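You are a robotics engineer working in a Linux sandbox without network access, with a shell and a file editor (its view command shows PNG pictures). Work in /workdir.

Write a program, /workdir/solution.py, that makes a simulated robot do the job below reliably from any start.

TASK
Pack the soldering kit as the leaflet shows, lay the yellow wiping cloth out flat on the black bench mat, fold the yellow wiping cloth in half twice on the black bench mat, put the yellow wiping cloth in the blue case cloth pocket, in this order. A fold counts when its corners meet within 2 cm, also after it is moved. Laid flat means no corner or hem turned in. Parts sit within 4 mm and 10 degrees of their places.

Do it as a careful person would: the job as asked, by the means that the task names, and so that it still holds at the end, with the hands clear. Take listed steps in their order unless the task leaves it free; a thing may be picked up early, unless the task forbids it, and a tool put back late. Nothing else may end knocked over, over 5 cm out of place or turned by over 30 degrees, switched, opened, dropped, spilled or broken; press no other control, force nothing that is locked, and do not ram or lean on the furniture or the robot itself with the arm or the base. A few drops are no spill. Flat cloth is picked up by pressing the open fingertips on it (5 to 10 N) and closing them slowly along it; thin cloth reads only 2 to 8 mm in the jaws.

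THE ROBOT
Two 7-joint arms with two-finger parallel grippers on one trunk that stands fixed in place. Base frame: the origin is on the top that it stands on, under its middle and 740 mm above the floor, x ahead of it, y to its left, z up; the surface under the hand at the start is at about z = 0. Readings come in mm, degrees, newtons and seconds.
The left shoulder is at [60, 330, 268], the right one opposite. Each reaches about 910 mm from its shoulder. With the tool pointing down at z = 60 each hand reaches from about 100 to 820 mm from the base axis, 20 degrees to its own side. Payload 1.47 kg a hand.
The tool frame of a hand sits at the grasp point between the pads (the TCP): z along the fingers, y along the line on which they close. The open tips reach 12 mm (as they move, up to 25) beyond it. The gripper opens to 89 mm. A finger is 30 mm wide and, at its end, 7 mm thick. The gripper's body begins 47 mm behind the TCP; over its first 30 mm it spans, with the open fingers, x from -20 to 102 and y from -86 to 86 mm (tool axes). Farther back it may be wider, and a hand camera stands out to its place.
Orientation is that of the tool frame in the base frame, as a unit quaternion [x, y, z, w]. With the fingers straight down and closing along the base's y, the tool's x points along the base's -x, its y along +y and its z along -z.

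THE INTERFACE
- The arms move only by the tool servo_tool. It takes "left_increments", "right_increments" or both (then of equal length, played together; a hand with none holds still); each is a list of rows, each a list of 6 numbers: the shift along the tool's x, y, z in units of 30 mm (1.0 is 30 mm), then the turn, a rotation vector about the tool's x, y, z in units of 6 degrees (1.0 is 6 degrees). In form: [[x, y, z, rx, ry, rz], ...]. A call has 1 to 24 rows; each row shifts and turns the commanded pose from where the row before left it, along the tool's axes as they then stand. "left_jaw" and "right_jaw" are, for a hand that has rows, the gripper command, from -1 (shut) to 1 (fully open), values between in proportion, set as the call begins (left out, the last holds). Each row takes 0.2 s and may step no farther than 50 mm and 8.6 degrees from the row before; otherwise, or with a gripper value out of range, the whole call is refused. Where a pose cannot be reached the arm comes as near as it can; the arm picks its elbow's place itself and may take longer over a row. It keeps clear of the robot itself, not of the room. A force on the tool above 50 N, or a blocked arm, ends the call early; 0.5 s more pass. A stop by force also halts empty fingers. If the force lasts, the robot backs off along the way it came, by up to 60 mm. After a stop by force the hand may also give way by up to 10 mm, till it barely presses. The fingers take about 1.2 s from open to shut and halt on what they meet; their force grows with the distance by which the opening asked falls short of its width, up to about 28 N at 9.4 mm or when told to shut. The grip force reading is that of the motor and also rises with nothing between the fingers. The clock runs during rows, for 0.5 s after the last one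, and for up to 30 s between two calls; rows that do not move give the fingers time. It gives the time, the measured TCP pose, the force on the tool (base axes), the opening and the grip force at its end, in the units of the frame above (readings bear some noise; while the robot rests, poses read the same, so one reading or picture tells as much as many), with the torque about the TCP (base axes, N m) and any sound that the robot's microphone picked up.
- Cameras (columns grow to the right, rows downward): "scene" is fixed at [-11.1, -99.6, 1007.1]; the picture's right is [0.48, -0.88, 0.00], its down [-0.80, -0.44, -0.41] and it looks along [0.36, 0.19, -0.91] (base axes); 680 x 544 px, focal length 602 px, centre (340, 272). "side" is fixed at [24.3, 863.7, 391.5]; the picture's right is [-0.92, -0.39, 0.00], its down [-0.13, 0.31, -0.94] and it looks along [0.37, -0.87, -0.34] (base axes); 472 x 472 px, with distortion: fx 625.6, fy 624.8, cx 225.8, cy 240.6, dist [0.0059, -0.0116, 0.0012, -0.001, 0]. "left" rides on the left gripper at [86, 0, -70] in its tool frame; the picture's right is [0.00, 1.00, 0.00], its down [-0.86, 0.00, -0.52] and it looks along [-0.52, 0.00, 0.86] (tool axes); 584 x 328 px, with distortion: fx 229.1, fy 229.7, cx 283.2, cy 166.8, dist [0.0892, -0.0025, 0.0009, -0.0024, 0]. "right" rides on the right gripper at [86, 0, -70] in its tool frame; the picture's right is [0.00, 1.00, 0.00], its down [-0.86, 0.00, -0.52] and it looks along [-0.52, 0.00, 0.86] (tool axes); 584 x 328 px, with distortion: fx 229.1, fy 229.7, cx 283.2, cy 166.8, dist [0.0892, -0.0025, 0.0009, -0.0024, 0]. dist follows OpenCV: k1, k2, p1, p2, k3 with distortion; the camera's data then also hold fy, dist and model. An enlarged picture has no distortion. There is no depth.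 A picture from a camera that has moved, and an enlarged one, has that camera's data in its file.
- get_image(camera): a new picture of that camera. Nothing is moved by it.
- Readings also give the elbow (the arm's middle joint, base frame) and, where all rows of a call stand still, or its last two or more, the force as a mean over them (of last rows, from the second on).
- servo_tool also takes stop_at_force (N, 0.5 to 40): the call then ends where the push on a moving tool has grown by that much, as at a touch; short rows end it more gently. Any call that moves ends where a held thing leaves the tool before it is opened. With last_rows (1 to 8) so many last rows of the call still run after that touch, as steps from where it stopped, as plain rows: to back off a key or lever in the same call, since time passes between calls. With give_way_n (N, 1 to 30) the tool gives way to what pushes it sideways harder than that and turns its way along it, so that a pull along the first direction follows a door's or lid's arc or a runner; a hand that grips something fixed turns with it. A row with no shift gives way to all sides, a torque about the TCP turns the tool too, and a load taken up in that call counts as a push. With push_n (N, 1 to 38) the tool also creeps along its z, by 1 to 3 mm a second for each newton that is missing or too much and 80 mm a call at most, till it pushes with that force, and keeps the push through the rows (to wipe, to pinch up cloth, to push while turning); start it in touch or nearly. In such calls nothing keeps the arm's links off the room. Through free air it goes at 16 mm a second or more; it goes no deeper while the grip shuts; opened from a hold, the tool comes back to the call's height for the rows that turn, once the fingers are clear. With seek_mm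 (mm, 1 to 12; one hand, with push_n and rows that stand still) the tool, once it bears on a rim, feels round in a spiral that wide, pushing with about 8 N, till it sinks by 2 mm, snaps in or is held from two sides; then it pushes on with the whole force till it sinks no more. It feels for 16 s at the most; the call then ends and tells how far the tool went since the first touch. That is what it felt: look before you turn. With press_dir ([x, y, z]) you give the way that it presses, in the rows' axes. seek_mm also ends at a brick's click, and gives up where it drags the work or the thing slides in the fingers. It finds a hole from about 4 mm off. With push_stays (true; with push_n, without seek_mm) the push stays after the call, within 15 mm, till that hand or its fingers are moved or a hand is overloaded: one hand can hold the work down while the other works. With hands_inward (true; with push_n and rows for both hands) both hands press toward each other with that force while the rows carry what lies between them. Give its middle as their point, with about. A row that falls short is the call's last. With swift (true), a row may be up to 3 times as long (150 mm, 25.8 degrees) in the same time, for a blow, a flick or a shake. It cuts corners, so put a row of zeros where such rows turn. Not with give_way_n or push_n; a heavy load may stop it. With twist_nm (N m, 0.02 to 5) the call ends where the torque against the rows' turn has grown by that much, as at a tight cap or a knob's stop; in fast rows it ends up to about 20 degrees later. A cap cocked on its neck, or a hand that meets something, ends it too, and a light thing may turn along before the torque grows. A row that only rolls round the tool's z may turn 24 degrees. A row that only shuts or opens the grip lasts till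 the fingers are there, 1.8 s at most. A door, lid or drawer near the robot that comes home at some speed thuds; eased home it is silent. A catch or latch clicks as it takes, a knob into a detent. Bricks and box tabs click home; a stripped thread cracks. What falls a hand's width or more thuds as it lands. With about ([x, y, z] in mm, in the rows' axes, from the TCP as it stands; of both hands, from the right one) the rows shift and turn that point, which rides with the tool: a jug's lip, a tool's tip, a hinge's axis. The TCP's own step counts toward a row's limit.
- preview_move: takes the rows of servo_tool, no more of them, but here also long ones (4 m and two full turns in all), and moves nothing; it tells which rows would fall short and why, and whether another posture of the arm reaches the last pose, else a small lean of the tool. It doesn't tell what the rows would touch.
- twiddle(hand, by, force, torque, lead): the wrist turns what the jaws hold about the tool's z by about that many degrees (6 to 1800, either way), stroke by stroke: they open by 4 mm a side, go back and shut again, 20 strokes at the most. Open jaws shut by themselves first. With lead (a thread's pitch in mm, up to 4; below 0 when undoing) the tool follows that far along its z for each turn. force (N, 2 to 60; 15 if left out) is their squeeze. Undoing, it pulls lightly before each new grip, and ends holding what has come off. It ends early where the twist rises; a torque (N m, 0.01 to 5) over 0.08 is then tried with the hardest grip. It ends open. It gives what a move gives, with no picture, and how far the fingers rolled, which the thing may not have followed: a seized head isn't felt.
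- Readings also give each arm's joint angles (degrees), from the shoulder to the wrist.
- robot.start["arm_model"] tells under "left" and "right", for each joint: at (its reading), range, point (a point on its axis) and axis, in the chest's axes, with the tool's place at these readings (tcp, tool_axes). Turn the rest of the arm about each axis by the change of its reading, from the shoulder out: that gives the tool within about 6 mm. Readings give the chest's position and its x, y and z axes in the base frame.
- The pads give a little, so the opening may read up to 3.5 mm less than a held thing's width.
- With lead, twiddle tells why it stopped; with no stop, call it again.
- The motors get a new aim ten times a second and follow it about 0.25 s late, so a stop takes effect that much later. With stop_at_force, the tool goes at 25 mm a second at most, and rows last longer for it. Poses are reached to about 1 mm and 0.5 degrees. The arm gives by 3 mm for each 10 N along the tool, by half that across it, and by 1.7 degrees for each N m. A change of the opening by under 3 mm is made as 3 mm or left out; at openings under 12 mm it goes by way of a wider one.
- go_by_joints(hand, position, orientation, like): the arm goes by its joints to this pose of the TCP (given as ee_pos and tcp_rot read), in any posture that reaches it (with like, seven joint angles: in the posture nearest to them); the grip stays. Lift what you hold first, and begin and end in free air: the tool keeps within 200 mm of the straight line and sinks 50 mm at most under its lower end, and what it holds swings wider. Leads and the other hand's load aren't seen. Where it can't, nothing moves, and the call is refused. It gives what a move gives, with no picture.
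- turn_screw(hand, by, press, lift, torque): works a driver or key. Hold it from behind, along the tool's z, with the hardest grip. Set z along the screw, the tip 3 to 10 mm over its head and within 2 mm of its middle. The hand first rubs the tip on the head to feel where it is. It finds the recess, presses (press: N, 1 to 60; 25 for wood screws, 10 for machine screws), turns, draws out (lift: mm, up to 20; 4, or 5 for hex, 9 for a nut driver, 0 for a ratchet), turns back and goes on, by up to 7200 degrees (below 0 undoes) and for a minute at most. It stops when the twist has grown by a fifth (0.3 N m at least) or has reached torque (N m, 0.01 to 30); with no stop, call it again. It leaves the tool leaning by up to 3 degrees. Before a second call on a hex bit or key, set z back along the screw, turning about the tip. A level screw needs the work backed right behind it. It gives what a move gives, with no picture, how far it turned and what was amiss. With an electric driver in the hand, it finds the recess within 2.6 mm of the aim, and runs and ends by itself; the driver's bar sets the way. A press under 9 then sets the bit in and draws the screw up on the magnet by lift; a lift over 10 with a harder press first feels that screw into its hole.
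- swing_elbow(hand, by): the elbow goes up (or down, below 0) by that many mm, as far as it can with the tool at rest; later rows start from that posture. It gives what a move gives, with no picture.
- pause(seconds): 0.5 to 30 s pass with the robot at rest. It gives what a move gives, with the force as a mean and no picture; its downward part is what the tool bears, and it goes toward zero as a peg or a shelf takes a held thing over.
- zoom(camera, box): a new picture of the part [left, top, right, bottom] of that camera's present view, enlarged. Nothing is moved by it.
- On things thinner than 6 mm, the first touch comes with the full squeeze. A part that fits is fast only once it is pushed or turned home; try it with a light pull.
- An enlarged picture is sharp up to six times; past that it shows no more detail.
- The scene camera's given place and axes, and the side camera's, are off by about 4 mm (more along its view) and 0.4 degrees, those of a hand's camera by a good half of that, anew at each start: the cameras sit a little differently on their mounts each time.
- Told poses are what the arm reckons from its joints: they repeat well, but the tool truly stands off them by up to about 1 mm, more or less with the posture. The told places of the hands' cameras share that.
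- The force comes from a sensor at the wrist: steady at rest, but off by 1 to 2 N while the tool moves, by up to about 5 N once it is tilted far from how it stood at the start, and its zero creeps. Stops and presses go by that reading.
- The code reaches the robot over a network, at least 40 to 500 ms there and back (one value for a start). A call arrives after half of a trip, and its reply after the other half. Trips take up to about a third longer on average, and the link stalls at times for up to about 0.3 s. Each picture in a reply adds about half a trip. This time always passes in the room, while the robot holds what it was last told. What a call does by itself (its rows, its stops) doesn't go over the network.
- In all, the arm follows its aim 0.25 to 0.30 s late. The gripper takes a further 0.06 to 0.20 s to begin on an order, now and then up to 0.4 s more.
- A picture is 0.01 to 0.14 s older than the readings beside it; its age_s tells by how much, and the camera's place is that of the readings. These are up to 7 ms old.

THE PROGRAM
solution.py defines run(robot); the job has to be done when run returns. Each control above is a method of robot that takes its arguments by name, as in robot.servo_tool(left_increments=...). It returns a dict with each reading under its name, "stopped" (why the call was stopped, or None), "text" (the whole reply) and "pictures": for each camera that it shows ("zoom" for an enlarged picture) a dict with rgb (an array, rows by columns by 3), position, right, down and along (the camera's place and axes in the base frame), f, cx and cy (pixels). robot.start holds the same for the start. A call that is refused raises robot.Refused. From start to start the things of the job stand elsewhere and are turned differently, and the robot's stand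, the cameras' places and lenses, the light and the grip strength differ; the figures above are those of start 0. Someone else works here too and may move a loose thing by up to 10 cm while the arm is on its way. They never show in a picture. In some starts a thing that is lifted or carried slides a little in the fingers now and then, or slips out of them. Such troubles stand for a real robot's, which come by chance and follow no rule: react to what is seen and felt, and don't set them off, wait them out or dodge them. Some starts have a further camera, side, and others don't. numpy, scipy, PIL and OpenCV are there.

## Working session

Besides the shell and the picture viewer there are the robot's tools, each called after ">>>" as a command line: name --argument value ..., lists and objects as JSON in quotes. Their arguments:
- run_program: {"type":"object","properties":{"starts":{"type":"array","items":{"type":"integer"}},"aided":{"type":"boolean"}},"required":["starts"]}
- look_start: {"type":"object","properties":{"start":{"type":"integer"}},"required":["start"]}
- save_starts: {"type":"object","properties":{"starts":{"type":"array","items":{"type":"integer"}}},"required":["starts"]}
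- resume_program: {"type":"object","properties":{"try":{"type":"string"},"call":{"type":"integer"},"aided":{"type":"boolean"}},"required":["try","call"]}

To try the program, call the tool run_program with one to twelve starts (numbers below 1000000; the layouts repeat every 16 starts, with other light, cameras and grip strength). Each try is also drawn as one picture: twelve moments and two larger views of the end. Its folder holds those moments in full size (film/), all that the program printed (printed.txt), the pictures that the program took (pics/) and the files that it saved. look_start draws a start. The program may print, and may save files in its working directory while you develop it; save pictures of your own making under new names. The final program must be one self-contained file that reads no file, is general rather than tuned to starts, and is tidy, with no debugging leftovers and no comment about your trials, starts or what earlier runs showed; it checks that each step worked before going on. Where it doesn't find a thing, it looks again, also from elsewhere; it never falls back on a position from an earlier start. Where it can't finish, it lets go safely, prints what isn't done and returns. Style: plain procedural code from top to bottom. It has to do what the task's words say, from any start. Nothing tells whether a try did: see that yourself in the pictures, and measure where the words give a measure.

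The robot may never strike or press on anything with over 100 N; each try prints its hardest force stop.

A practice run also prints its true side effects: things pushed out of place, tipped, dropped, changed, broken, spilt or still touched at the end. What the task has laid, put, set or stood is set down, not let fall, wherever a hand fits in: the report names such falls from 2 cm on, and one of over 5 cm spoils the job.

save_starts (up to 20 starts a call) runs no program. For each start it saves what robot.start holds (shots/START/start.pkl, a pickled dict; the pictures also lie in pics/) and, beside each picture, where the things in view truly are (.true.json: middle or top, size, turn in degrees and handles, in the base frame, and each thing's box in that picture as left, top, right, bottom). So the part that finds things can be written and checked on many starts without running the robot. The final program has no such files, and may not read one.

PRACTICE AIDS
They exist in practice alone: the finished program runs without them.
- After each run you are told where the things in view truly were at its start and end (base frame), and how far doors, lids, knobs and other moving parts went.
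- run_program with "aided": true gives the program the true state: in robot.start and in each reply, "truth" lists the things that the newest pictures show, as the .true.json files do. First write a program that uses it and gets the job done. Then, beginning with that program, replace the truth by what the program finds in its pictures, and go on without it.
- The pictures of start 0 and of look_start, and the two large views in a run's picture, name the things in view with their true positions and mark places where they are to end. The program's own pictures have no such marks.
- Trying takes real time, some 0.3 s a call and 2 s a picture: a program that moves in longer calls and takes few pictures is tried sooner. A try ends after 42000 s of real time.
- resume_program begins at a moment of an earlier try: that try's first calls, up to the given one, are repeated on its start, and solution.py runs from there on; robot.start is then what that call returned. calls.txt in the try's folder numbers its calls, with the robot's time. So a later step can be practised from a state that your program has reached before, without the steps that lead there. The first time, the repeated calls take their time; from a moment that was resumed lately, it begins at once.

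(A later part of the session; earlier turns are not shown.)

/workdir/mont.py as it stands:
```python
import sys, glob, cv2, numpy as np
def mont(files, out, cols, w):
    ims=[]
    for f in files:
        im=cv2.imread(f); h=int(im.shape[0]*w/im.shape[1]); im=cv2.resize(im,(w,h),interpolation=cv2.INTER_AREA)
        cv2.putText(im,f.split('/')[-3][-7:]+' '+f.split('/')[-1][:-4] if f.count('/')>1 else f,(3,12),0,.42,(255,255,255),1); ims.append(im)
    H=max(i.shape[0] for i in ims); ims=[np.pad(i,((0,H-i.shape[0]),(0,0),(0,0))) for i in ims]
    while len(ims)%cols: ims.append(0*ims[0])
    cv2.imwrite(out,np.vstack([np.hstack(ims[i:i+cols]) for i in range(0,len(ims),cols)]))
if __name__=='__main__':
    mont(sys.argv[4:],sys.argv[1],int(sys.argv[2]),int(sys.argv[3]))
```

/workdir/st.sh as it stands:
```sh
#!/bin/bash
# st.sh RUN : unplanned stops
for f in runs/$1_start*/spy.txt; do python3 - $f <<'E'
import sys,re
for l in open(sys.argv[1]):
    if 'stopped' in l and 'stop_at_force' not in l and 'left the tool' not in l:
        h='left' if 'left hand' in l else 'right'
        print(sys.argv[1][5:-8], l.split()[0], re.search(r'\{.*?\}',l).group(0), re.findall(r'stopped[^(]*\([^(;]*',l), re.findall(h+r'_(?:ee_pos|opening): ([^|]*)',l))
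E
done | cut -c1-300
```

>>> run_program --starts '[1,22,35,52,69,87,105,122,139,156,174,191]' --aided true

```text
start 1: the program ran to its end; ended at 634 s after 365 calls; force stops 0; side effects: none; picture: runs/041_start1/film.png
truly, at the start (base frame, mm): orange gas can middle [440.0, -15.0, 55.0], turned 139.0 degrees; heat gel bottle middle [247.0, -41.0, 40.0], turned -171.0 degrees; red fitting brush middle [275.0, 75.0, 13.0], turned -90.0 degrees; blue fitting brush middle [287.0, 26.0, 13.0], turned -93.0 degrees; small flux tin middle [424.0, 115.0, 18.0], turned -41.0 degrees; green solder reel middle [227.0, 134.0, 23.0], turned 167.0 degrees; red tape spool middle [327.0, 139.0, 14.0], turned 10.0 degrees; brown abrasive block middle [147.0, 41.0, 15.0], turned 78.0 degrees; small olive box middle [148.0, 140.0, 16.0], turned -98.0 degrees; yellow wiping cloth middle [303.0, -231.0, 9.0], its own corners [[169.0, -156.0, 3.0], [162.0, -336.0, 1.0], [435.0, -362.0, 1.0], [440.0, -127.0, 3.0]], 64% lying open; black bench mat top [322.0, 0.0, 2.0], turned 90.0 degrees; blue case cloth pocket top [431.0, 330.0, 4.0], turned 90.0 degrees; soldering kit leaflet middle [595.0, -10.0, 133.0], turned -90.0 degrees; blue soldering case middle [345.0, 330.0, 19.0], turned -90.0 degrees; yellow pipe tail middle [363.0, -386.0, 49.0], turned 90.0 degrees; blue pipe tail middle [311.0, -386.0, 49.0], turned 90.0 degrees
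truly, at the end (base frame, mm): orange gas can middle [316.0, 406.0, 57.0], turned 137.0 degrees; heat gel bottle middle [315.0, 343.0, 42.0], turned -172.0 degrees; red fitting brush middle [316.0, 292.0, 64.0], turned 167.0 degrees; blue fitting brush middle [316.0, 248.0, 64.0], turned 177.0 degrees; small flux tin middle [252.0, 400.0, 20.0], turned -41.0 degrees; green solder reel middle [252.0, 326.0, 25.0], turned 167.0 degrees; red tape spool middle [252.0, 258.0, 16.0], turned 12.0 degrees; brown abrasive block middle [195.0, 378.0, 17.0], turned 90.0 degrees; small olive box middle [197.0, 276.0, 18.0], turned -89.0 degrees; yellow wiping cloth middle [407.0, 327.0, 10.0], its own corners [[483.0, 265.0, 22.0], [451.0, 242.0, 5.0], [480.0, 242.0, 5.0], [477.0, 253.0, 18.0]], 27% lying open; black bench mat top [322.0, 0.0, 2.0], turned 90.0 degrees; blue case cloth pocket top [431.0, 330.0, 4.0], turned 90.0 degrees; manifold leaflet middle [509.0, -670.0, 133.0], turned -90.0 degrees; new cartridge middle [205.0, 665.0, 30.0], turned 90.0 degrees; push-fit stop end middle [194.0, -553.0, 15.0], turned 90.0 degrees; blue pipe tail middle [311.0, -386.0, 49.0], turned 90.0 degrees

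start 22: the program ran to its end; ended at 664 s after 418 calls; force stops 1, the hardest at 50 N; side effects: none; picture: runs/041_start22/film.png
truly, at the start (base frame, mm): orange gas can middle [426.0, -42.0, 55.0], turned -14.0 degrees; heat gel bottle middle [400.0, 42.0, 40.0], turned 58.0 degrees; red fitting brush middle [299.0, 78.0, 13.0], turned -91.0 degrees; blue fitting brush middle [295.0, 28.0, 13.0], turned -90.0 degrees; small flux tin middle [338.0, -61.0, 18.0], turned -90.0 degrees; green solder reel middle [388.0, 146.0, 23.0], turned -134.0 degrees; red tape spool middle [233.0, -70.0, 14.0], turned 8.0 degrees; brown abrasive block middle [169.0, -12.0, 15.0], turned 106.0 degrees; small olive box middle [293.0, 140.0, 16.0], turned -148.0 degrees; yellow wiping cloth middle [309.0, -221.0, 6.0], its own corners [[175.0, -148.0, 3.0], [168.0, -327.0, 1.0], [441.0, -354.0, 1.0], [446.0, -119.0, 4.0]], 64% lying open; black bench mat top [322.0, 0.0, 2.0], turned 90.0 degrees; blue case cloth pocket top [431.0, 330.0, 4.0], turned 90.0 degrees; yellow pipe tail middle [363.0, -386.0, 49.0], turned 90.0 degrees; blue pipe tail middle [311.0, -386.0, 49.0], turned 90.0 degrees; soldering kit leaflet middle [595.0, -10.0, 133.0], turned -90.0 degrees; red pipe tail middle [259.0, -386.0, 49.0], turned 90.0 degrees
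truly, at the end (base frame, mm): orange gas can middle [314.0, 405.0, 57.0], turned -14.0 degrees; heat gel bottle middle [315.0, 343.0, 42.0], turned 58.0 degrees; red fitting brush middle [315.0, 293.0, 64.0], turned -179.0 degrees; blue fitting brush middle [315.0, 248.0, 64.0], turned -179.0 degrees; small flux tin middle [255.0, 400.0, 20.0], turned -126.0 degrees; green solder reel middle [253.0, 326.0, 25.0], turned -135.0 degrees; red tape spool middle [252.0, 257.0, 16.0], turned 18.0 degrees; brown abrasive block middle [196.0, 379.0, 17.0], turned 90.0 degrees; small olive box middle [196.0, 276.0, 18.0], turned -90.0 degrees; yellow wiping cloth middle [413.0, 333.0, 10.0], its own corners [[496.0, 273.0, 15.0], [481.0, 268.0, 5.0], [487.0, 260.0, 6.0], [485.0, 258.0, 9.0]], 25% lying open; black bench mat top [322.0, 0.0, 2.0], turned 90.0 degrees; blue case cloth pocket top [431.0, 330.0, 4.0], turned 90.0 degrees; manifold leaflet middle [509.0, -670.0, 133.0], turned -90.0 degrees; new cartridge middle [205.0, 665.0, 30.0], turned 90.0 degrees; push-fit stop end middle [194.0, -553.0, 15.0], turned 90.0 degrees; blue pipe tail middle [311.0, -386.0, 49.0], turned 90.0 degrees

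start 35: the program ran to its end; ended at 584 s after 348 calls; force stops 0; side effects: none; picture: runs/041_start35/film.png
truly, at the start (base frame, mm): orange gas can middle [390.0, 126.0, 55.0], turned 40.0 degrees; heat gel bottle middle [376.0, 191.0, 40.0], turned 178.0 degrees; red fitting brush middle [274.0, 161.0, 13.0], turned -105.0 degrees; blue fitting brush middle [270.0, 102.0, 13.0], turned -94.0 degrees; small flux tin middle [361.0, 23.0, 18.0], turned -59.0 degrees; green solder reel middle [417.0, 265.0, 23.0], turned 90.0 degrees; red tape spool middle [172.0, 187.0, 14.0], turned -177.0 degrees; brown abrasive block middle [213.0, 31.0, 15.0], turned -50.0 degrees; small olive box middle [217.0, 251.0, 16.0], turned -154.0 degrees; yellow wiping cloth middle [257.0, -123.0, 10.0], its own corners [[124.0, -45.0, 1.0], [117.0, -227.0, 1.0], [390.0, -250.0, 1.0], [392.0, -16.0, 3.0]], 64% lying open; black bench mat top [322.0, 100.0, 2.0], turned 90.0 degrees; blue case cloth pocket top [431.0, 430.0, 4.0], turned 90.0 degrees; soldering kit leaflet middle [595.0, 90.0, 133.0], turned -90.0 degrees; blue soldering case middle [345.0, 430.0, 19.0], turned -90.0 degrees; yellow pipe tail middle [363.0, -286.0, 49.0], turned 90.0 degrees; blue pipe tail middle [311.0, -286.0, 49.0], turned 90.0 degrees
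truly, at the end (base frame, mm): orange gas can middle [316.0, 505.0, 57.0], turned 41.0 degrees; heat gel bottle middle [315.0, 443.0, 42.0], turned 175.0 degrees; red fitting brush middle [314.0, 392.0, 64.0], turned -180.0 degrees; blue fitting brush middle [314.0, 348.0, 64.0], turned -179.0 degrees; small flux tin middle [253.0, 499.0, 20.0], turned -59.0 degrees; green solder reel middle [252.0, 427.0, 25.0], turned 89.0 degrees; red tape spool middle [253.0, 357.0, 16.0], turned -177.0 degrees; brown abrasive block middle [197.0, 478.0, 17.0], turned -90.0 degrees; small olive box middle [195.0, 375.0, 18.0], turned -90.0 degrees; yellow wiping cloth middle [415.0, 436.0, 9.0], its own corners [[505.0, 393.0, 11.0], [465.0, 355.0, 6.0], [499.0, 365.0, 5.0], [497.0, 370.0, 11.0]], 28% lying open; black bench mat top [322.0, 100.0, 2.0], turned 90.0 degrees; blue case cloth pocket top [431.0, 430.0, 4.0], turned 90.0 degrees; manifold leaflet middle [509.0, -570.0, 133.0], turned -90.0 degrees; yellow valve handle middle [188.0, -610.0, 10.0], turned -99.0 degrees; push-fit stop end middle [182.0, -506.0, 15.0], turned 90.0 degrees; blue soldering case middle [345.0, 430.0, 19.0], turned -90.0 degrees

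start 52: the program ran to its end; ended at 775 s after 467 calls; force stops 0; side effects: none; picture: runs/041_start52/film.png
truly, at the start (base frame, mm): orange gas can middle [437.0, 115.0, 55.0], turned 47.0 degrees; heat gel bottle middle [234.0, 137.0, 40.0], turned 13.0 degrees; red fitting brush middle [278.0, 68.0, 13.0], turned -98.0 degrees; blue fitting brush middle [273.0, 4.0, 13.0], turned -80.0 degrees; small flux tin middle [424.0, -73.0, 18.0], turned 137.0 degrees; green solder reel middle [349.0, 143.0, 23.0], turned -91.0 degrees; red tape spool middle [253.0, -90.0, 14.0], turned -122.0 degrees; brown abrasive block middle [158.0, 26.0, 15.0], turned -56.0 degrees; small olive box middle [383.0, 38.0, 16.0], turned 100.0 degrees; yellow wiping cloth middle [309.0, -221.0, 6.0], its own corners [[175.0, -148.0, 3.0], [168.0, -327.0, 1.0], [441.0, -354.0, 1.0], [446.0, -119.0, 4.0]], 64% lying open; black bench mat top [322.0, 0.0, 2.0], turned 90.0 degrees; blue case cloth pocket top [431.0, 330.0, 4.0], turned 90.0 degrees; soldering kit leaflet middle [595.0, -10.0, 133.0], turned -90.0 degrees; yellow pipe tail middle [363.0, -386.0, 49.0], turned 90.0 degrees; blue soldering case middle [345.0, 330.0, 19.0], turned -90.0 degrees; blue pipe tail middle [311.0, -386.0, 49.0], turned 90.0 degrees
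truly, at the end (base frame, mm): orange gas can middle [315.0, 404.0, 57.0], turned 46.0 degrees; heat gel bottle middle [315.0, 342.0, 42.0], turned 14.0 degrees; red fitting brush middle [316.0, 292.0, 64.0], turned 176.0 degrees; blue fitting brush middle [315.0, 247.0, 64.0], turned 179.0 degrees; small flux tin middle [253.0, 400.0, 20.0], turned 134.0 degrees; green solder reel middle [253.0, 327.0, 25.0], turned 46.0 degrees; red tape spool middle [252.0, 257.0, 16.0], turned -123.0 degrees; brown abrasive block middle [197.0, 378.0, 17.0], turned -89.0 degrees; small olive box middle [196.0, 276.0, 18.0], turned 89.0 degrees; yellow wiping cloth middle [418.0, 328.0, 9.0], its own corners [[495.0, 257.0, 24.0], [490.0, 251.0, 5.0], [481.0, 246.0, 6.0], [466.0, 251.0, 20.0]], 27% lying open; black bench mat top [322.0, 0.0, 2.0], turned 90.0 degrees; blue case cloth pocket top [431.0, 330.0, 4.0], turned 90.0 degrees; manifold leaflet middle [509.0, -670.0, 133.0], turned -90.0 degrees; blue pipe tail middle [311.0, -386.0, 49.0], turned 90.0 degrees; yellow pipe tail middle [363.0, -386.0, 49.0], turned 90.0 degrees; push-fit stop end middle [182.0, -606.0, 15.0], turned 90.0 degrees

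start 69: the program ran to its end; ended at 550 s after 341 calls; force stops 0; side effects: none; picture: runs/041_start69/film.png
truly, at the start (base frame, mm): orange gas can middle [145.0, -132.0, 54.0], turned -35.0 degrees; heat gel bottle middle [379.0, -120.0, 40.0], turned -20.0 degrees; red fitting brush middle [277.0, -82.0, 13.0], turned -87.0 degrees; blue fitting brush middle [264.0, -140.0, 13.0], turned -88.0 degrees; small flux tin middle [361.0, -231.0, 18.0], turned -56.0 degrees; green solder reel middle [396.0, -11.0, 23.0], turned 60.0 degrees; red tape spool middle [308.0, -7.0, 14.0], turned 142.0 degrees; brown abrasive block middle [266.0, -235.0, 15.0], turned 95.0 degrees; small olive box middle [193.0, 25.0, 16.0], turned -14.0 degrees; yellow wiping cloth middle [297.0, -385.0, 9.0], its own corners [[164.0, -305.0, 3.0], [154.0, -486.0, 1.0], [426.0, -516.0, 1.0], [434.0, -282.0, 3.0]], 64% lying open; black bench mat top [323.0, -150.0, 2.0], turned 90.0 degrees; blue case cloth pocket top [431.0, 180.0, 4.0], turned 90.0 degrees; yellow pipe tail middle [363.0, -536.0, 49.0], turned 90.0 degrees; blue pipe tail middle [311.0, -536.0, 49.0], turned 90.0 degrees; white pipe liner middle [363.0, -584.0, 17.0], turned 90.0 degrees; red pipe tail middle [259.0, -536.0, 49.0], turned 90.0 degrees
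truly, at the end (base frame, mm): orange gas can middle [315.0, 255.0, 57.0], turned -35.0 degrees; heat gel bottle middle [315.0, 193.0, 42.0], turned -18.0 degrees; red fitting brush middle [315.0, 143.0, 64.0], turned 180.0 degrees; blue fitting brush middle [315.0, 97.0, 64.0], turned -180.0 degrees; small flux tin middle [252.0, 251.0, 20.0], turned -58.0 degrees; green solder reel middle [253.0, 177.0, 25.0], turned 59.0 degrees; red tape spool middle [252.0, 106.0, 16.0], turned 141.0 degrees; brown abrasive block middle [197.0, 227.0, 17.0], turned 90.0 degrees; small olive box middle [196.0, 125.0, 18.0], turned -90.0 degrees; yellow wiping cloth middle [413.0, 191.0, 9.0], its own corners [[488.0, 128.0, 21.0], [481.0, 113.0, 5.0], [487.0, 112.0, 5.0], [484.0, 125.0, 15.0]], 26% lying open; black bench mat top [323.0, -150.0, 2.0], turned 90.0 degrees; blue case cloth pocket top [431.0, 180.0, 4.0], turned 90.0 degrees; pressure reducer leaflet middle [468.0, 655.0, 133.0], turned -90.0 degrees; blue pipe tail middle [311.0, -536.0, 49.0], turned 90.0 degrees; yellow pipe tail middle [363.0, -536.0, 49.0], turned 90.0 degrees; red pipe tail middle [259.0, -536.0, 49.0], turned 90.0 degrees

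start 87: the program ran to its end; ended at 518 s after 353 calls; force stops 0; side effects: none; picture: runs/041_start87/film.png
truly, at the start (base frame, mm): orange gas can middle [412.0, 37.0, 55.0], turned 143.0 degrees; heat gel bottle middle [316.0, 139.0, 40.0], turned -6.0 degrees; red fitting brush middle [275.0, 75.0, 13.0], turned -90.0 degrees; blue fitting brush middle [299.0, 27.0, 13.0], turned -87.0 degrees; small flux tin middle [343.0, -44.0, 18.0], turned 78.0 degrees; green solder reel middle [194.0, 127.0, 23.0], turned 86.0 degrees; red tape spool middle [417.0, 113.0, 14.0], turned -161.0 degrees; brown abrasive block middle [213.0, -64.0, 15.0], turned -103.0 degrees; small olive box middle [252.0, 148.0, 16.0], turned -88.0 degrees; yellow wiping cloth middle [321.0, -236.0, 10.0], its own corners [[188.0, -158.0, 3.0], [180.0, -338.0, 1.0], [453.0, -365.0, 1.0], [459.0, -132.0, 3.0]], 64% lying open; black bench mat top [322.0, 0.0, 2.0], turned 90.0 degrees; blue case cloth pocket top [431.0, 330.0, 4.0], turned 90.0 degrees; soldering kit leaflet middle [595.0, -10.0, 133.0], turned -90.0 degrees; yellow pipe tail middle [363.0, -386.0, 49.0], turned 90.0 degrees; blue soldering case middle [345.0, 330.0, 19.0], turned -90.0 degrees
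truly, at the end (base frame, mm): orange gas can middle [315.0, 404.0, 57.0], turned 143.0 degrees; heat gel bottle middle [314.0, 343.0, 42.0], turned -7.0 degrees; red fitting brush middle [314.0, 292.0, 64.0], turned 178.0 degrees; blue fitting brush middle [314.0, 249.0, 64.0], turned 179.0 degrees; small flux tin middle [253.0, 400.0, 20.0], turned 80.0 degrees; green solder reel middle [253.0, 325.0, 25.0], turned 86.0 degrees; red tape spool middle [253.0, 258.0, 16.0], turned -148.0 degrees; brown abrasive block middle [196.0, 378.0, 17.0], turned -90.0 degrees; small olive box middle [196.0, 276.0, 18.0], turned -90.0 degrees; yellow wiping cloth middle [414.0, 328.0, 9.0], its own corners [[490.0, 268.0, 22.0], [470.0, 245.0, 5.0], [479.0, 238.0, 5.0], [488.0, 258.0, 5.0]], 28% lying open; black bench mat top [322.0, 0.0, 2.0], turned 90.0 degrees; blue case cloth pocket top [431.0, 330.0, 4.0], turned 90.0 degrees; manifold leaflet middle [509.0, -670.0, 133.0], turned -90.0 degrees; new cartridge middle [205.0, 665.0, 30.0], turned 90.0 degrees; blue pipe tail middle [311.0, -386.0, 49.0], turned 90.0 degrees; yellow pipe tail middle [363.0, -386.0, 49.0], turned 90.0 degrees

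start 105: the program ran to its end; ended at 556 s after 353 calls; force stops 0; side effects: none; picture: runs/041_start105/film.png
truly, at the start (base frame, mm): orange gas can middle [422.0, 76.0, 55.0], turned -108.0 degrees; heat gel bottle middle [442.0, 143.0, 40.0], turned -30.0 degrees; red fitting brush middle [272.0, 73.0, 13.0], turned -88.0 degrees; blue fitting brush middle [283.0, 17.0, 13.0], turned -102.0 degrees; small flux tin middle [434.0, -56.0, 18.0], turned -84.0 degrees; green solder reel middle [345.0, 158.0, 23.0], turned -143.0 degrees; red tape spool middle [342.0, -101.0, 14.0], turned 2.0 degrees; brown abrasive block middle [157.0, -32.0, 15.0], turned 14.0 degrees; small olive box middle [204.0, 136.0, 16.0], turned -97.0 degrees; yellow wiping cloth middle [309.0, -221.0, 6.0], its own corners [[175.0, -148.0, 3.0], [168.0, -327.0, 1.0], [441.0, -354.0, 1.0], [446.0, -119.0, 4.0]], 64% lying open; black bench mat top [322.0, 0.0, 2.0], turned 90.0 degrees; blue case cloth pocket top [431.0, 330.0, 4.0], turned 90.0 degrees; soldering kit leaflet middle [595.0, -10.0, 133.0], turned -90.0 degrees; blue soldering case middle [345.0, 330.0, 19.0], turned -90.0 degrees; yellow pipe tail middle [363.0, -386.0, 49.0], turned 90.0 degrees; blue pipe tail middle [311.0, -386.0, 49.0], turned 90.0 degrees
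truly, at the end (base frame, mm): orange gas can middle [315.0, 404.0, 57.0], turned -109.0 degrees; heat gel bottle middle [316.0, 343.0, 42.0], turned -31.0 degrees; red fitting brush middle [316.0, 292.0, 64.0], turned -178.0 degrees; blue fitting brush middle [315.0, 248.0, 64.0], turned -178.0 degrees; small flux tin middle [252.0, 400.0, 20.0], turned -84.0 degrees; green solder reel middle [253.0, 327.0, 25.0], turned -143.0 degrees; red tape spool middle [252.0, 258.0, 16.0], turned 2.0 degrees; brown abrasive block middle [196.0, 378.0, 17.0], turned 91.0 degrees; small olive box middle [196.0, 274.0, 18.0], turned -90.0 degrees; yellow wiping cloth middle [416.0, 341.0, 9.0], its own corners [[487.0, 274.0, 12.0], [481.0, 258.0, 5.0], [484.0, 257.0, 7.0], [454.0, 272.0, 8.0]], 26% lying open; black bench mat top [322.0, 0.0, 2.0], turned 90.0 degrees; blue case cloth pocket top [431.0, 330.0, 4.0], turned 90.0 degrees; manifold leaflet middle [509.0, -670.0, 133.0], turned -90.0 degrees; new cartridge middle [205.0, 665.0, 30.0], turned 90.0 degrees; push-fit stop end middle [194.0, -553.0, 15.0], turned 90.0 degrees; blue pipe tail middle [311.0, -386.0, 49.0], turned 90.0 degrees

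start 122: the program ran to its end; ended at 603 s after 367 calls; force stops 0; side effects: none; picture: runs/041_start122/film.png
truly, at the start (base frame, mm): orange gas can middle [400.0, 23.0, 55.0], turned 100.0 degrees; heat gel bottle middle [413.0, 119.0, 40.0], turned 48.0 degrees; red fitting brush middle [272.0, 64.0, 13.0], turned -105.0 degrees; blue fitting brush middle [273.0, -33.0, 13.0], turned -107.0 degrees; small flux tin middle [423.0, -58.0, 18.0], turned -27.0 degrees; green solder reel middle [290.0, 146.0, 23.0], turned 38.0 degrees; red tape spool middle [149.0, 45.0, 14.0], turned -128.0 degrees; brown abrasive block middle [146.0, -36.0, 15.0], turned 162.0 degrees; small olive box middle [182.0, 160.0, 16.0], turned 69.0 degrees; yellow wiping cloth middle [309.0, -221.0, 6.0], its own corners [[175.0, -148.0, 3.0], [168.0, -327.0, 1.0], [441.0, -354.0, 1.0], [446.0, -119.0, 4.0]], 64% lying open; black bench mat top [322.0, 0.0, 2.0], turned 90.0 degrees; blue case cloth pocket top [431.0, 330.0, 4.0], turned 90.0 degrees; blue soldering case middle [345.0, 330.0, 19.0], turned -90.0 degrees; yellow pipe tail middle [363.0, -386.0, 49.0], turned 90.0 degrees; soldering kit leaflet middle [595.0, -10.0, 133.0], turned -90.0 degrees; blue pipe tail middle [311.0, -386.0, 49.0], turned 90.0 degrees
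truly, at the end (base frame, mm): orange gas can middle [315.0, 404.0, 57.0], turned 98.0 degrees; heat gel bottle middle [314.0, 343.0, 42.0], turned 47.0 degrees; red fitting brush middle [315.0, 293.0, 64.0], turned 179.0 degrees; blue fitting brush middle [314.0, 248.0, 64.0], turned 177.0 degrees; small flux tin middle [253.0, 400.0, 20.0], turned -28.0 degrees; green solder reel middle [253.0, 326.0, 25.0], turned 38.0 degrees; red tape spool middle [253.0, 257.0, 16.0], turned -135.0 degrees; brown abrasive block middle [196.0, 377.0, 17.0], turned 90.0 degrees; small olive box middle [196.0, 275.0, 18.0], turned 90.0 degrees; yellow wiping cloth middle [418.0, 330.0, 9.0], its own corners [[492.0, 264.0, 17.0], [482.0, 251.0, 5.0], [487.0, 244.0, 5.0], [467.0, 259.0, 9.0]], 27% lying open; black bench mat top [322.0, 0.0, 2.0], turned 90.0 degrees; blue case cloth pocket top [431.0, 330.0, 4.0], turned 90.0 degrees; manifold leaflet middle [509.0, -670.0, 133.0], turned -90.0 degrees; new cartridge middle [205.0, 665.0, 30.0], turned 90.0 degrees; push-fit stop end middle [194.0, -553.0, 15.0], turned 90.0 degrees; blue pipe tail middle [311.0, -386.0, 49.0], turned 90.0 degrees

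start 139: the program ran to its end; ended at 541 s after 358 calls; force stops 0; side effects: none; picture: runs/041_start139/film.png
truly, at the start (base frame, mm): orange gas can middle [417.0, -236.0, 55.0], turned -126.0 degrees; heat gel bottle middle [177.0, -150.0, 40.0], turned 168.0 degrees; red fitting brush middle [275.0, -120.0, 13.0], turned -89.0 degrees; blue fitting brush middle [278.0, -178.0, 13.0], turned -83.0 degrees; small flux tin middle [385.0, -162.0, 18.0], turned 90.0 degrees; green solder reel middle [430.0, -90.0, 23.0], turned 159.0 degrees; red tape spool middle [346.0, -257.0, 14.0], turned 71.0 degrees; brown abrasive block middle [208.0, -238.0, 15.0], turned 170.0 degrees; small olive box middle [268.0, -49.0, 16.0], turned -135.0 degrees; yellow wiping cloth middle [309.0, -421.0, 6.0], its own corners [[175.0, -348.0, 3.0], [168.0, -527.0, 1.0], [441.0, -554.0, 1.0], [446.0, -319.0, 4.0]], 64% lying open; black bench mat top [323.0, -200.0, 2.0], turned 90.0 degrees; blue case cloth pocket top [431.0, 130.0, 4.0], turned 90.0 degrees; soldering kit leaflet middle [595.0, -210.0, 133.0], turned -90.0 degrees; yellow pipe tail middle [363.0, -586.0, 49.0], turned 90.0 degrees; blue pipe tail middle [311.0, -586.0, 49.0], turned 90.0 degrees; red pipe tail middle [259.0, -586.0, 49.0], turned 90.0 degrees
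truly, at the end (base frame, mm): orange gas can middle [316.0, 204.0, 57.0], turned -127.0 degrees; heat gel bottle middle [314.0, 144.0, 42.0], turned 168.0 degrees; red fitting brush middle [315.0, 93.0, 64.0], turned 172.0 degrees; blue fitting brush middle [315.0, 48.0, 64.0], turned 87.0 degrees; small flux tin middle [253.0, 201.0, 20.0], turned 89.0 degrees; green solder reel middle [253.0, 127.0, 25.0], turned 160.0 degrees; red tape spool middle [253.0, 57.0, 16.0], turned 88.0 degrees; brown abrasive block middle [197.0, 177.0, 17.0], turned 90.0 degrees; small olive box middle [196.0, 75.0, 18.0], turned -90.0 degrees; yellow wiping cloth middle [415.0, 131.0, 9.0], its own corners [[490.0, 74.0, 20.0], [478.0, 45.0, 5.0], [482.0, 39.0, 5.0], [471.0, 58.0, 19.0]], 28% lying open; black bench mat top [323.0, -200.0, 2.0], turned 90.0 degrees; blue case cloth pocket top [431.0, 130.0, 4.0], turned 90.0 degrees; pressure reducer leaflet middle [468.0, 605.0, 133.0], turned -90.0 degrees; blue pipe tail middle [311.0, -586.0, 49.0], turned 90.0 degrees; yellow pipe tail middle [363.0, -586.0, 49.0], turned 90.0 degrees; red pipe tail middle [259.0, -586.0, 49.0], turned 90.0 degrees

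start 156: the program ran to its end; ended at 921 s after 491 calls; force stops 0; side effects: none; picture: runs/041_start156/film.png
truly, at the start (base frame, mm): orange gas can middle [455.0, -57.0, 55.0], turned 147.0 degrees; heat gel bottle middle [426.0, 22.0, 40.0], turned 18.0 degrees; red fitting brush middle [281.0, 62.0, 13.0], turned -71.0 degrees; blue fitting brush middle [280.0, 0.0, 13.0], turned -90.0 degrees; small flux tin middle [352.0, -80.0, 18.0], turned 10.0 degrees; green solder reel middle [382.0, 130.0, 23.0], turned -97.0 degrees; red tape spool middle [153.0, -70.0, 14.0], turned 13.0 degrees; brown abrasive block middle [244.0, -71.0, 15.0], turned 41.0 degrees; small olive box middle [214.0, 135.0, 16.0], turned -163.0 degrees; yellow wiping cloth middle [309.0, -221.0, 6.0], its own corners [[175.0, -148.0, 3.0], [167.0, -327.0, 1.0], [441.0, -354.0, 1.0], [446.0, -120.0, 4.0]], 64% lying open; black bench mat top [322.0, 0.0, 2.0], turned 90.0 degrees; blue case cloth pocket top [431.0, 330.0, 4.0], turned 90.0 degrees; soldering kit leaflet middle [595.0, -10.0, 133.0], turned -90.0 degrees; blue soldering case middle [345.0, 330.0, 19.0], turned -90.0 degrees; yellow pipe tail middle [363.0, -386.0, 49.0], turned 90.0 degrees; blue pipe tail middle [311.0, -386.0, 49.0], turned 90.0 degrees
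truly, at the end (base frame, mm): orange gas can middle [315.0, 405.0, 57.0], turned 148.0 degrees; heat gel bottle middle [314.0, 344.0, 42.0], turned 17.0 degrees; red fitting brush middle [313.0, 292.0, 64.0], turned -176.0 degrees; blue fitting brush middle [313.0, 248.0, 64.0], turned -177.0 degrees; small flux tin middle [252.0, 401.0, 20.0], turned 12.0 degrees; green solder reel middle [251.0, 326.0, 25.0], turned -98.0 degrees; red tape spool middle [253.0, 258.0, 16.0], turned 29.0 degrees; brown abrasive block middle [194.0, 379.0, 17.0], turned -91.0 degrees; small olive box middle [195.0, 275.0, 18.0], turned -90.0 degrees; yellow wiping cloth middle [417.0, 334.0, 9.0], its own corners [[496.0, 261.0, 18.0], [477.0, 258.0, 5.0], [482.0, 257.0, 5.0], [485.0, 253.0, 14.0]], 26% lying open; black bench mat top [322.0, 0.0, 2.0], turned 90.0 degrees; blue case cloth pocket top [430.0, 330.0, 4.0], turned 90.0 degrees; manifold leaflet middle [509.0, -670.0, 133.0], turned -90.0 degrees; new cartridge middle [205.0, 665.0, 30.0], turned 90.0 degrees; blue pipe tail middle [311.0, -386.0, 49.0], turned 90.0 degrees; yellow pipe tail middle [363.0, -386.0, 49.0], turned 90.0 degrees

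start 174: the program ran to its end; ended at 684 s after 355 calls; force stops 0; side effects: none; picture: runs/041_start174/film.png
truly, at the start (base frame, mm): orange gas can middle [407.0, 72.0, 55.0], turned -15.0 degrees; heat gel bottle middle [372.0, 142.0, 40.0], turned 36.0 degrees; red fitting brush middle [303.0, 54.0, 13.0], turned -81.0 degrees; blue fitting brush middle [368.0, -4.0, 13.0], turned -90.0 degrees; small flux tin middle [161.0, 74.0, 18.0], turned 126.0 degrees; green solder reel middle [298.0, 134.0, 23.0], turned 163.0 degrees; red tape spool middle [263.0, -79.0, 14.0], turned -82.0 degrees; brown abrasive block middle [201.0, -99.0, 15.0], turned -98.0 degrees; small olive box middle [215.0, 148.0, 16.0], turned -6.0 degrees; yellow wiping cloth middle [335.0, -220.0, 10.0], its own corners [[215.0, -136.0, 16.0], [192.0, -320.0, 1.0], [464.0, -350.0, 1.0], [475.0, -121.0, 3.0]], 64% lying open; black bench mat top [322.0, 0.0, 2.0], turned 90.0 degrees; blue case cloth pocket top [431.0, 330.0, 4.0], turned 90.0 degrees; soldering kit leaflet middle [595.0, -10.0, 133.0], turned -90.0 degrees; blue soldering case middle [345.0, 330.0, 19.0], turned -90.0 degrees; yellow pipe tail middle [363.0, -386.0, 49.0], turned 90.0 degrees
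truly, at the end (base frame, mm): orange gas can middle [315.0, 405.0, 57.0], turned -15.0 degrees; heat gel bottle middle [315.0, 343.0, 42.0], turned 37.0 degrees; red fitting brush middle [315.0, 293.0, 64.0], turned -177.0 degrees; blue fitting brush middle [315.0, 247.0, 64.0], turned -179.0 degrees; small flux tin middle [253.0, 400.0, 20.0], turned 127.0 degrees; green solder reel middle [253.0, 326.0, 25.0], turned 163.0 degrees; red tape spool middle [254.0, 257.0, 16.0], turned -81.0 degrees; brown abrasive block middle [196.0, 378.0, 17.0], turned -89.0 degrees; small olive box middle [196.0, 275.0, 18.0], turned -91.0 degrees; yellow wiping cloth middle [416.0, 329.0, 10.0], its own corners [[492.0, 262.0, 12.0], [480.0, 248.0, 5.0], [482.0, 240.0, 6.0], [428.0, 268.0, 7.0]], 28% lying open; black bench mat top [322.0, 0.0, 2.0], turned 90.0 degrees; blue case cloth pocket top [431.0, 330.0, 4.0], turned 90.0 degrees; manifold leaflet middle [509.0, -670.0, 133.0], turned -90.0 degrees; new cartridge middle [205.0, 665.0, 30.0], turned 90.0 degrees; blue pipe tail middle [311.0, -386.0, 49.0], turned 90.0 degrees; yellow pipe tail middle [363.0, -386.0, 49.0], turned 90.0 degrees

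start 191: the program ran to its end; ended at 616 s after 359 calls; force stops 0; side effects: none; picture: runs/041_start191/film.png
truly, at the start (base frame, mm): orange gas can middle [439.0, -145.0, 55.0], turned 21.0 degrees; heat gel bottle middle [458.0, 14.0, 40.0], turned 153.0 degrees; red fitting brush middle [272.0, -26.0, 13.0], turned -97.0 degrees; blue fitting brush middle [237.0, -79.0, 13.0], turned -85.0 degrees; small flux tin middle [353.0, -159.0, 18.0], turned -89.0 degrees; green solder reel middle [388.0, -37.0, 23.0], turned -59.0 degrees; red tape spool middle [203.0, 37.0, 14.0], turned -10.0 degrees; brown abrasive block middle [301.0, 50.0, 15.0], turned -175.0 degrees; small olive box middle [260.0, -192.0, 16.0], turned -12.0 degrees; yellow wiping cloth middle [309.0, -321.0, 6.0], its own corners [[175.0, -248.0, 3.0], [167.0, -427.0, 1.0], [441.0, -454.0, 1.0], [446.0, -220.0, 4.0]], 64% lying open; black bench mat top [322.0, -100.0, 2.0], turned 90.0 degrees; blue case cloth pocket top [431.0, 230.0, 4.0], turned 90.0 degrees; soldering kit leaflet middle [595.0, -110.0, 133.0], turned -90.0 degrees; yellow pipe tail middle [363.0, -486.0, 49.0], turned 90.0 degrees; blue pipe tail middle [311.0, -486.0, 49.0], turned 90.0 degrees; red pipe tail middle [259.0, -486.0, 49.0], turned 90.0 degrees
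truly, at the end (base frame, mm): orange gas can middle [315.0, 305.0, 57.0], turned 17.0 degrees; heat gel bottle middle [315.0, 243.0, 42.0], turned 154.0 degrees; red fitting brush middle [314.0, 192.0, 64.0], turned -178.0 degrees; blue fitting brush middle [314.0, 148.0, 64.0], turned -177.0 degrees; small flux tin middle [252.0, 301.0, 20.0], turned -90.0 degrees; green solder reel middle [252.0, 227.0, 25.0], turned -60.0 degrees; red tape spool middle [252.0, 158.0, 16.0], turned -15.0 degrees; brown abrasive block middle [195.0, 279.0, 17.0], turned 90.0 degrees; small olive box middle [196.0, 175.0, 18.0], turned -90.0 degrees; yellow wiping cloth middle [408.0, 229.0, 10.0], its own corners [[475.0, 146.0, 23.0], [469.0, 158.0, 5.0], [472.0, 156.0, 7.0], [463.0, 131.0, 5.0]], 25% lying open; black bench mat top [322.0, -100.0, 2.0], turned 90.0 degrees; blue case cloth pocket top [431.0, 230.0, 4.0], turned 90.0 degrees; pressure reducer leaflet middle [469.0, 705.0, 133.0], turned -90.0 degrees; blue pipe tail middle [311.0, -486.0, 49.0], turned 90.0 degrees; yellow pipe tail middle [363.0, -486.0, 49.0], turned 90.0 degrees; red pipe tail middle [259.0, -486.0, 49.0], turned 90.0 degrees
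```

```bash
cd /workdir; cat f3.py; python3 f3.py 041; python3 f1.py 041; ./st.sh 041
```

```text
import sys,re,glob,numpy as np,itertools
T=lambda l:np.array([list(map(int,c.split(','))) for c in re.findall(r'\[(-?\d+, -?\d+, -?\d+)\]',l.split(' T ')[1])])
D=lambda c:int(round(max(np.linalg.norm(a-b) for a,b in itertools.combinations(c,2))))
def rel(c): return ' '.join('%s(%3d %3d %2d)'%(n,*(c[k]-c[1])) for n,k in (('C',2),('D',3),('A',0)))+' =%2d'%D(c)
for d in sorted(sum([glob.glob('runs/%s_start*'%r) for r in sys.argv[1:]],[]),key=lambda d:(d[:8],int(d.split('start')[1]))):
    L=[l for l in open(d+'/log.txt').read().split('\n') if l]
    F=[k for k,l in enumerate(L) if 'FOLDED' in l]
    name=d[5:].replace('_start','_').ljust(8)
    if len(F)<2: print(name,[l for l in L if 'rewinding' not in l][-1][:100]); continue
    P=lambda a,b:','.join(re.search(r'\(([\d.]+),',l).group(1) for l in L[a:b] if 'pinched' in l)
    S=lambda a,b:'!'*sum('STOP' in l for l in L[a:b])
    last=[l for l in L[F[1]:] if '] cloth' in l]
    try: print(name,(P(F[0],F[1])+S(F[0],F[1])).ljust(8),rel(T(L[F[1]-1])),'|',(P(F[1],len(L))+S(F[1],len(L))).ljust(5),' | '.join(rel(T(l)) for l in last),'' if any('] DONE' in l for l in L) else 'X')
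    except Exception as e: print(name,'?',L[-1][:80])
041_1    5.5      C( 30  -2  0) D( 36   2 16) A( 38  16 21) =46 | 3.2   C( 29   0  0) D( 26  11 13) A( 32  23 17) =43 
041_22   9.9,3.6  C(  3 -14  0) D( -2 -20  2) A( 11   9 10) =33 | 9.9   C(  6  -8  1) D(  4 -10  4) A( 15   5 10) =20 
041_35   3.5      C( 31  -1  0) D( 29  -5  3) A( 36  15 19) =43 | 3.5   C( 34  10 -1) D( 32  15  5) A( 40  38  5) =55 
041_52   8.0,3.2  C(-10 -12  0) D(-19 -12 15) A(  7 -16 12) =27 | 11.2  C( -9  -5  1) D(-24   0 15) A(  5   6 19) =30 
041_69   3.1      C(  4  -8  0) D( -3  -5 14) A( -6  -2 23) =26 | 3.6   C(  6  -1  0) D(  3  12 10) A(  7  15 16) =23 
041_87   4.1      C( 13  -6  0) D( 18   2  4) A( 15   9 21) =27 | 4.9   C(  9  -7  0) D( 18  13  0) A( 20  23 17) =36 
041_105  4.8      C(  4 -10  0) D(-26   1  3) A(  5   5 24) =38 | 3.6   C(  3  -1  2) D(-27  14  3) A(  6  16  7) =34 
041_122  4.9      C(  3 -12  0) D(-26  -1  4) A(  1   0 12) =31 | 4.9   C(  5  -7  0) D(-15   8  4) A( 10  13 12) =27 
041_139  5.1      C(  2 -11  0) D(-13  -1  9) A( -2  11 28) =36 | 3.7   C(  4  -6  0) D( -7  13 14) A( 12  29 15) =39 
041_156  8.1,8.7,3.6 C(  6  -7  1) D(  4 -19 11) A( 13  -3 10) =22 | 8.1   C(  5  -1  0) D(  8  -5  9) A( 19   3 13) =23 
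041_174  4.9      C(  4 -10  0) D(-54  17  3) A(  8   3  5) =64 | 4.9   C(  2  -8  1) D(-52  20  2) A( 12  14  7) =64 
041_191  9.1,4.1  C(  3 -11  2) D( -6 -35  0) A(  5 -13 24) =36 | 2.9   C(  3  -2  2) D( -6 -27  0) A(  6 -12 18) =28 
041_1     l x137.4 y 15.8 o0 41.6 sh  2.5/13 f11.7  2.5| r x133.8 y  5.3 o0 41.6 sh  2.9/ 7 f11.3  2.5| AD [ 2 -1 -1] BC [-31   2   0] 131 149 
041_105   l x140.1 y 19.0 o0 41.6 sh  2.3/28 f10.7  2.3| r x134.8 y  4.2 o0 46.4 sh  2.3/12 f12.1  2.7| AD [ 1 10 -2] BC [-4 11  0] 132 137 
041_122   l x142.3 y 17.5 o0 42.2 sh  2.7/ 4 f11.2  2.3| r x139.5 y  8.1 o0 41.0 sh  2.7/ 7 f11.3  2.3| AD [-2 12 -4] BC [-2 14  0] 131 135 
041_139   l x140.5 y 16.8 o0 33.7 sh  2.7/ 6 f 8.3  2.4| r x140.6 y  6.8 o0 42.2 sh  2.7/ 5 f 9.9  2.4| AD [ 0 11 -4] BC [ 0 14  0] 130 133 
041_156   l x138.8 y 16.8 o0 40.8 sh  2.7/ 4 f 6.5  2.4| r x138.4 y  9.5 o0 41.7 sh  3.3/ 4 f11.4  2.4| AD [-1  9 -3] BC [-2 12  0] 132 135 
041_174   l x136.1 y 21.4 o0 42.0 sh  2.8/ 8 f10.8  2.4| r x133.4 y  7.5 o0 41.3 sh  3.1/ 3 f10.4  2.4| AD [ 1  9 -2] BC [-3 10  0] 130 134 
041_191   l x139.2 y 19.6 o0 42.0 sh  2.4/28 f 9.9  2.4| r x138.3 y  7.5 o0 42.5 sh  2.9/ 4 f14.6  2.4| AD [-1  9 -5] BC [-2 10 -1] 131 137 
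041_22    l x143.0 y 17.4 o0 41.6 sh  2.6/ 5 f 6.3  2.3| r x142.7 y  6.3 o0 41.9 sh  2.6/ 5 f12.0  2.3| AD [-1 10 -7] BC [-1 14  0] 130 132 
041_35    l x140.2 y 14.0 o0 41.3 sh  2.4/13 f 5.3  2.4| r x136.8 y  8.8 o0 35.3 sh  2.4/26 f10.5  2.4| AD [ 3  0 -2] BC [-32   1   0] 131 149 
041_52    l x137.0 y 22.5 o0 45.2 sh  2.4/28 f10.3  2.4| r x133.2 y 11.0 o0 45.2 sh  4.1/ 9 f 7.2  3.6| AD [29 11 -2] BC [12 13  0] 132 127 
041_69    l x138.7 y 18.3 o0 41.3 sh  2.4/20 f10.0  2.4| r x136.3 y  6.5 o0 33.6 sh  2.9/ 6 f11.7  2.4| AD [ 3 11 -3] BC [ 1 13  0] 123 134 
041_87    l x138.3 y 15.5 o0 42.1 sh  2.7/ 5 f 9.3  2.4| r x137.9 y  8.7 o0 41.3 sh  3.5/ 8 f 9.0  2.4| AD [-1  3 -1] BC [-13   5   0] 130 137 
041_start22 #356 {'left_increments': 2, 'right_increments': 2} ['stopped in row 1 (right hand): the force on the tool passed its limit at 50 N '] ['[327.4, -157.9, 28.2] ', '2.3 ']
```

```bash
cd /workdir && cat t53.py; cat cl4.sh; python3 t53.py 041 69 105 139 122 174 1
```

```text
from rr import *
import sys,subprocess
fs=[[],[],[]]
for s in sys.argv[2:]:
    r=Run('%s_start%s'%(sys.argv[1],s))
    F=[k for k,(n,l) in enumerate(r.log) if 'FOLDED' in l]
    for j,w in enumerate(('held','open','cloth')):
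        n,l=[(n,l) for n,l in r.log[F[0]:F[1]] if l.strip().startswith(w)][-1]
        fs[j].append(r.pics[n][1]+'.png'); print(s,w,l.split(' T ')[-1] if ' T ' in l else '')
subprocess.run(['python3','mont.py','v/m.png',str(len(fs[0])),'480']+sum(fs,[]))
#!/bin/bash
# cl4.sh RUN starts... : compact cloth log from the first label on (default: PACKED)
r=$1; shift
for s in "$@"; do echo "== $s"; sed -n "/${FROM:-PACKED}/,\$p" runs/${r}_start$s/log.txt | sed -E 's/^\[ *[0-9]+ +[0-9.]+ (#[0-9]+)\]/\1/; s/np.float64\(([-0-9]+)\.[0-9]*\)/\1/; s/, /,/g; s/\],\[/ /g; s/\[\[|\]\]/|/g' | grep -v -e rewinding -e PACKED | cut -c1-${W:-170}; done
69 held [[130, -100, 21], [134, -157, 3], [136, -165, 3], [125, -140, 47]] 0.27
69 open [[128, -159, 27], [134, -157, 3], [138, -165, 3], [131, -162, 17]] 0.27
69 cloth [[128, -159, 26], [134, -157, 3], [138, -165, 3], [131, -162, 17]] 0.27
105 held [[128, -93, 18], [132, -158, 3], [136, -168, 3], [95, -145, 28]] 0.27
105 open [[136, -147, 33], [132, -158, 3], [136, -168, 4], [106, -157, 6]] 0.27
105 cloth [[137, -153, 27], [132, -158, 3], [136, -168, 3], [106, -157, 6]] 0.27
139 held [[122, -83, 14], [134, -156, 3], [135, -168, 3], [106, -140, 39]] 0.27
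139 open [[131, -138, 36], [134, -156, 3], [136, -167, 3], [121, -157, 12]] 0.27
139 cloth [[132, -145, 31], [134, -156, 3], [136, -167, 3], [121, -157, 12]] 0.27
122 held [[129, -96, 14], [132, -158, 3], [135, -170, 3], [99, -152, 27]] 0.27
122 open [[127, -138, 44], [132, -158, 3], [135, -170, 3], [106, -159, 7]] 0.27
122 cloth [[133, -158, 15], [132, -158, 3], [135, -170, 3], [106, -159, 7]] 0.27
174 held [[135, -98, 20], [132, -161, 3], [135, -171, 3], [76, -136, 19]] 0.26
174 open [[140, -141, 31], [132, -161, 3], [135, -171, 3], [77, -144, 6]] 0.26
174 cloth [[139, -158, 8], [131, -161, 3], [135, -171, 3], [77, -144, 6]] 0.26
1 held [[143, -93, 14], [117, -163, 3], [147, -164, 3], [140, -92, 15]] 0.29
1 open [[154, -146, 25], [117, -163, 3], [147, -165, 3], [153, -161, 19]] 0.29
1 cloth [[155, -147, 24], [117, -163, 3], [147, -165, 3], [153, -161, 19]] 0.29
```

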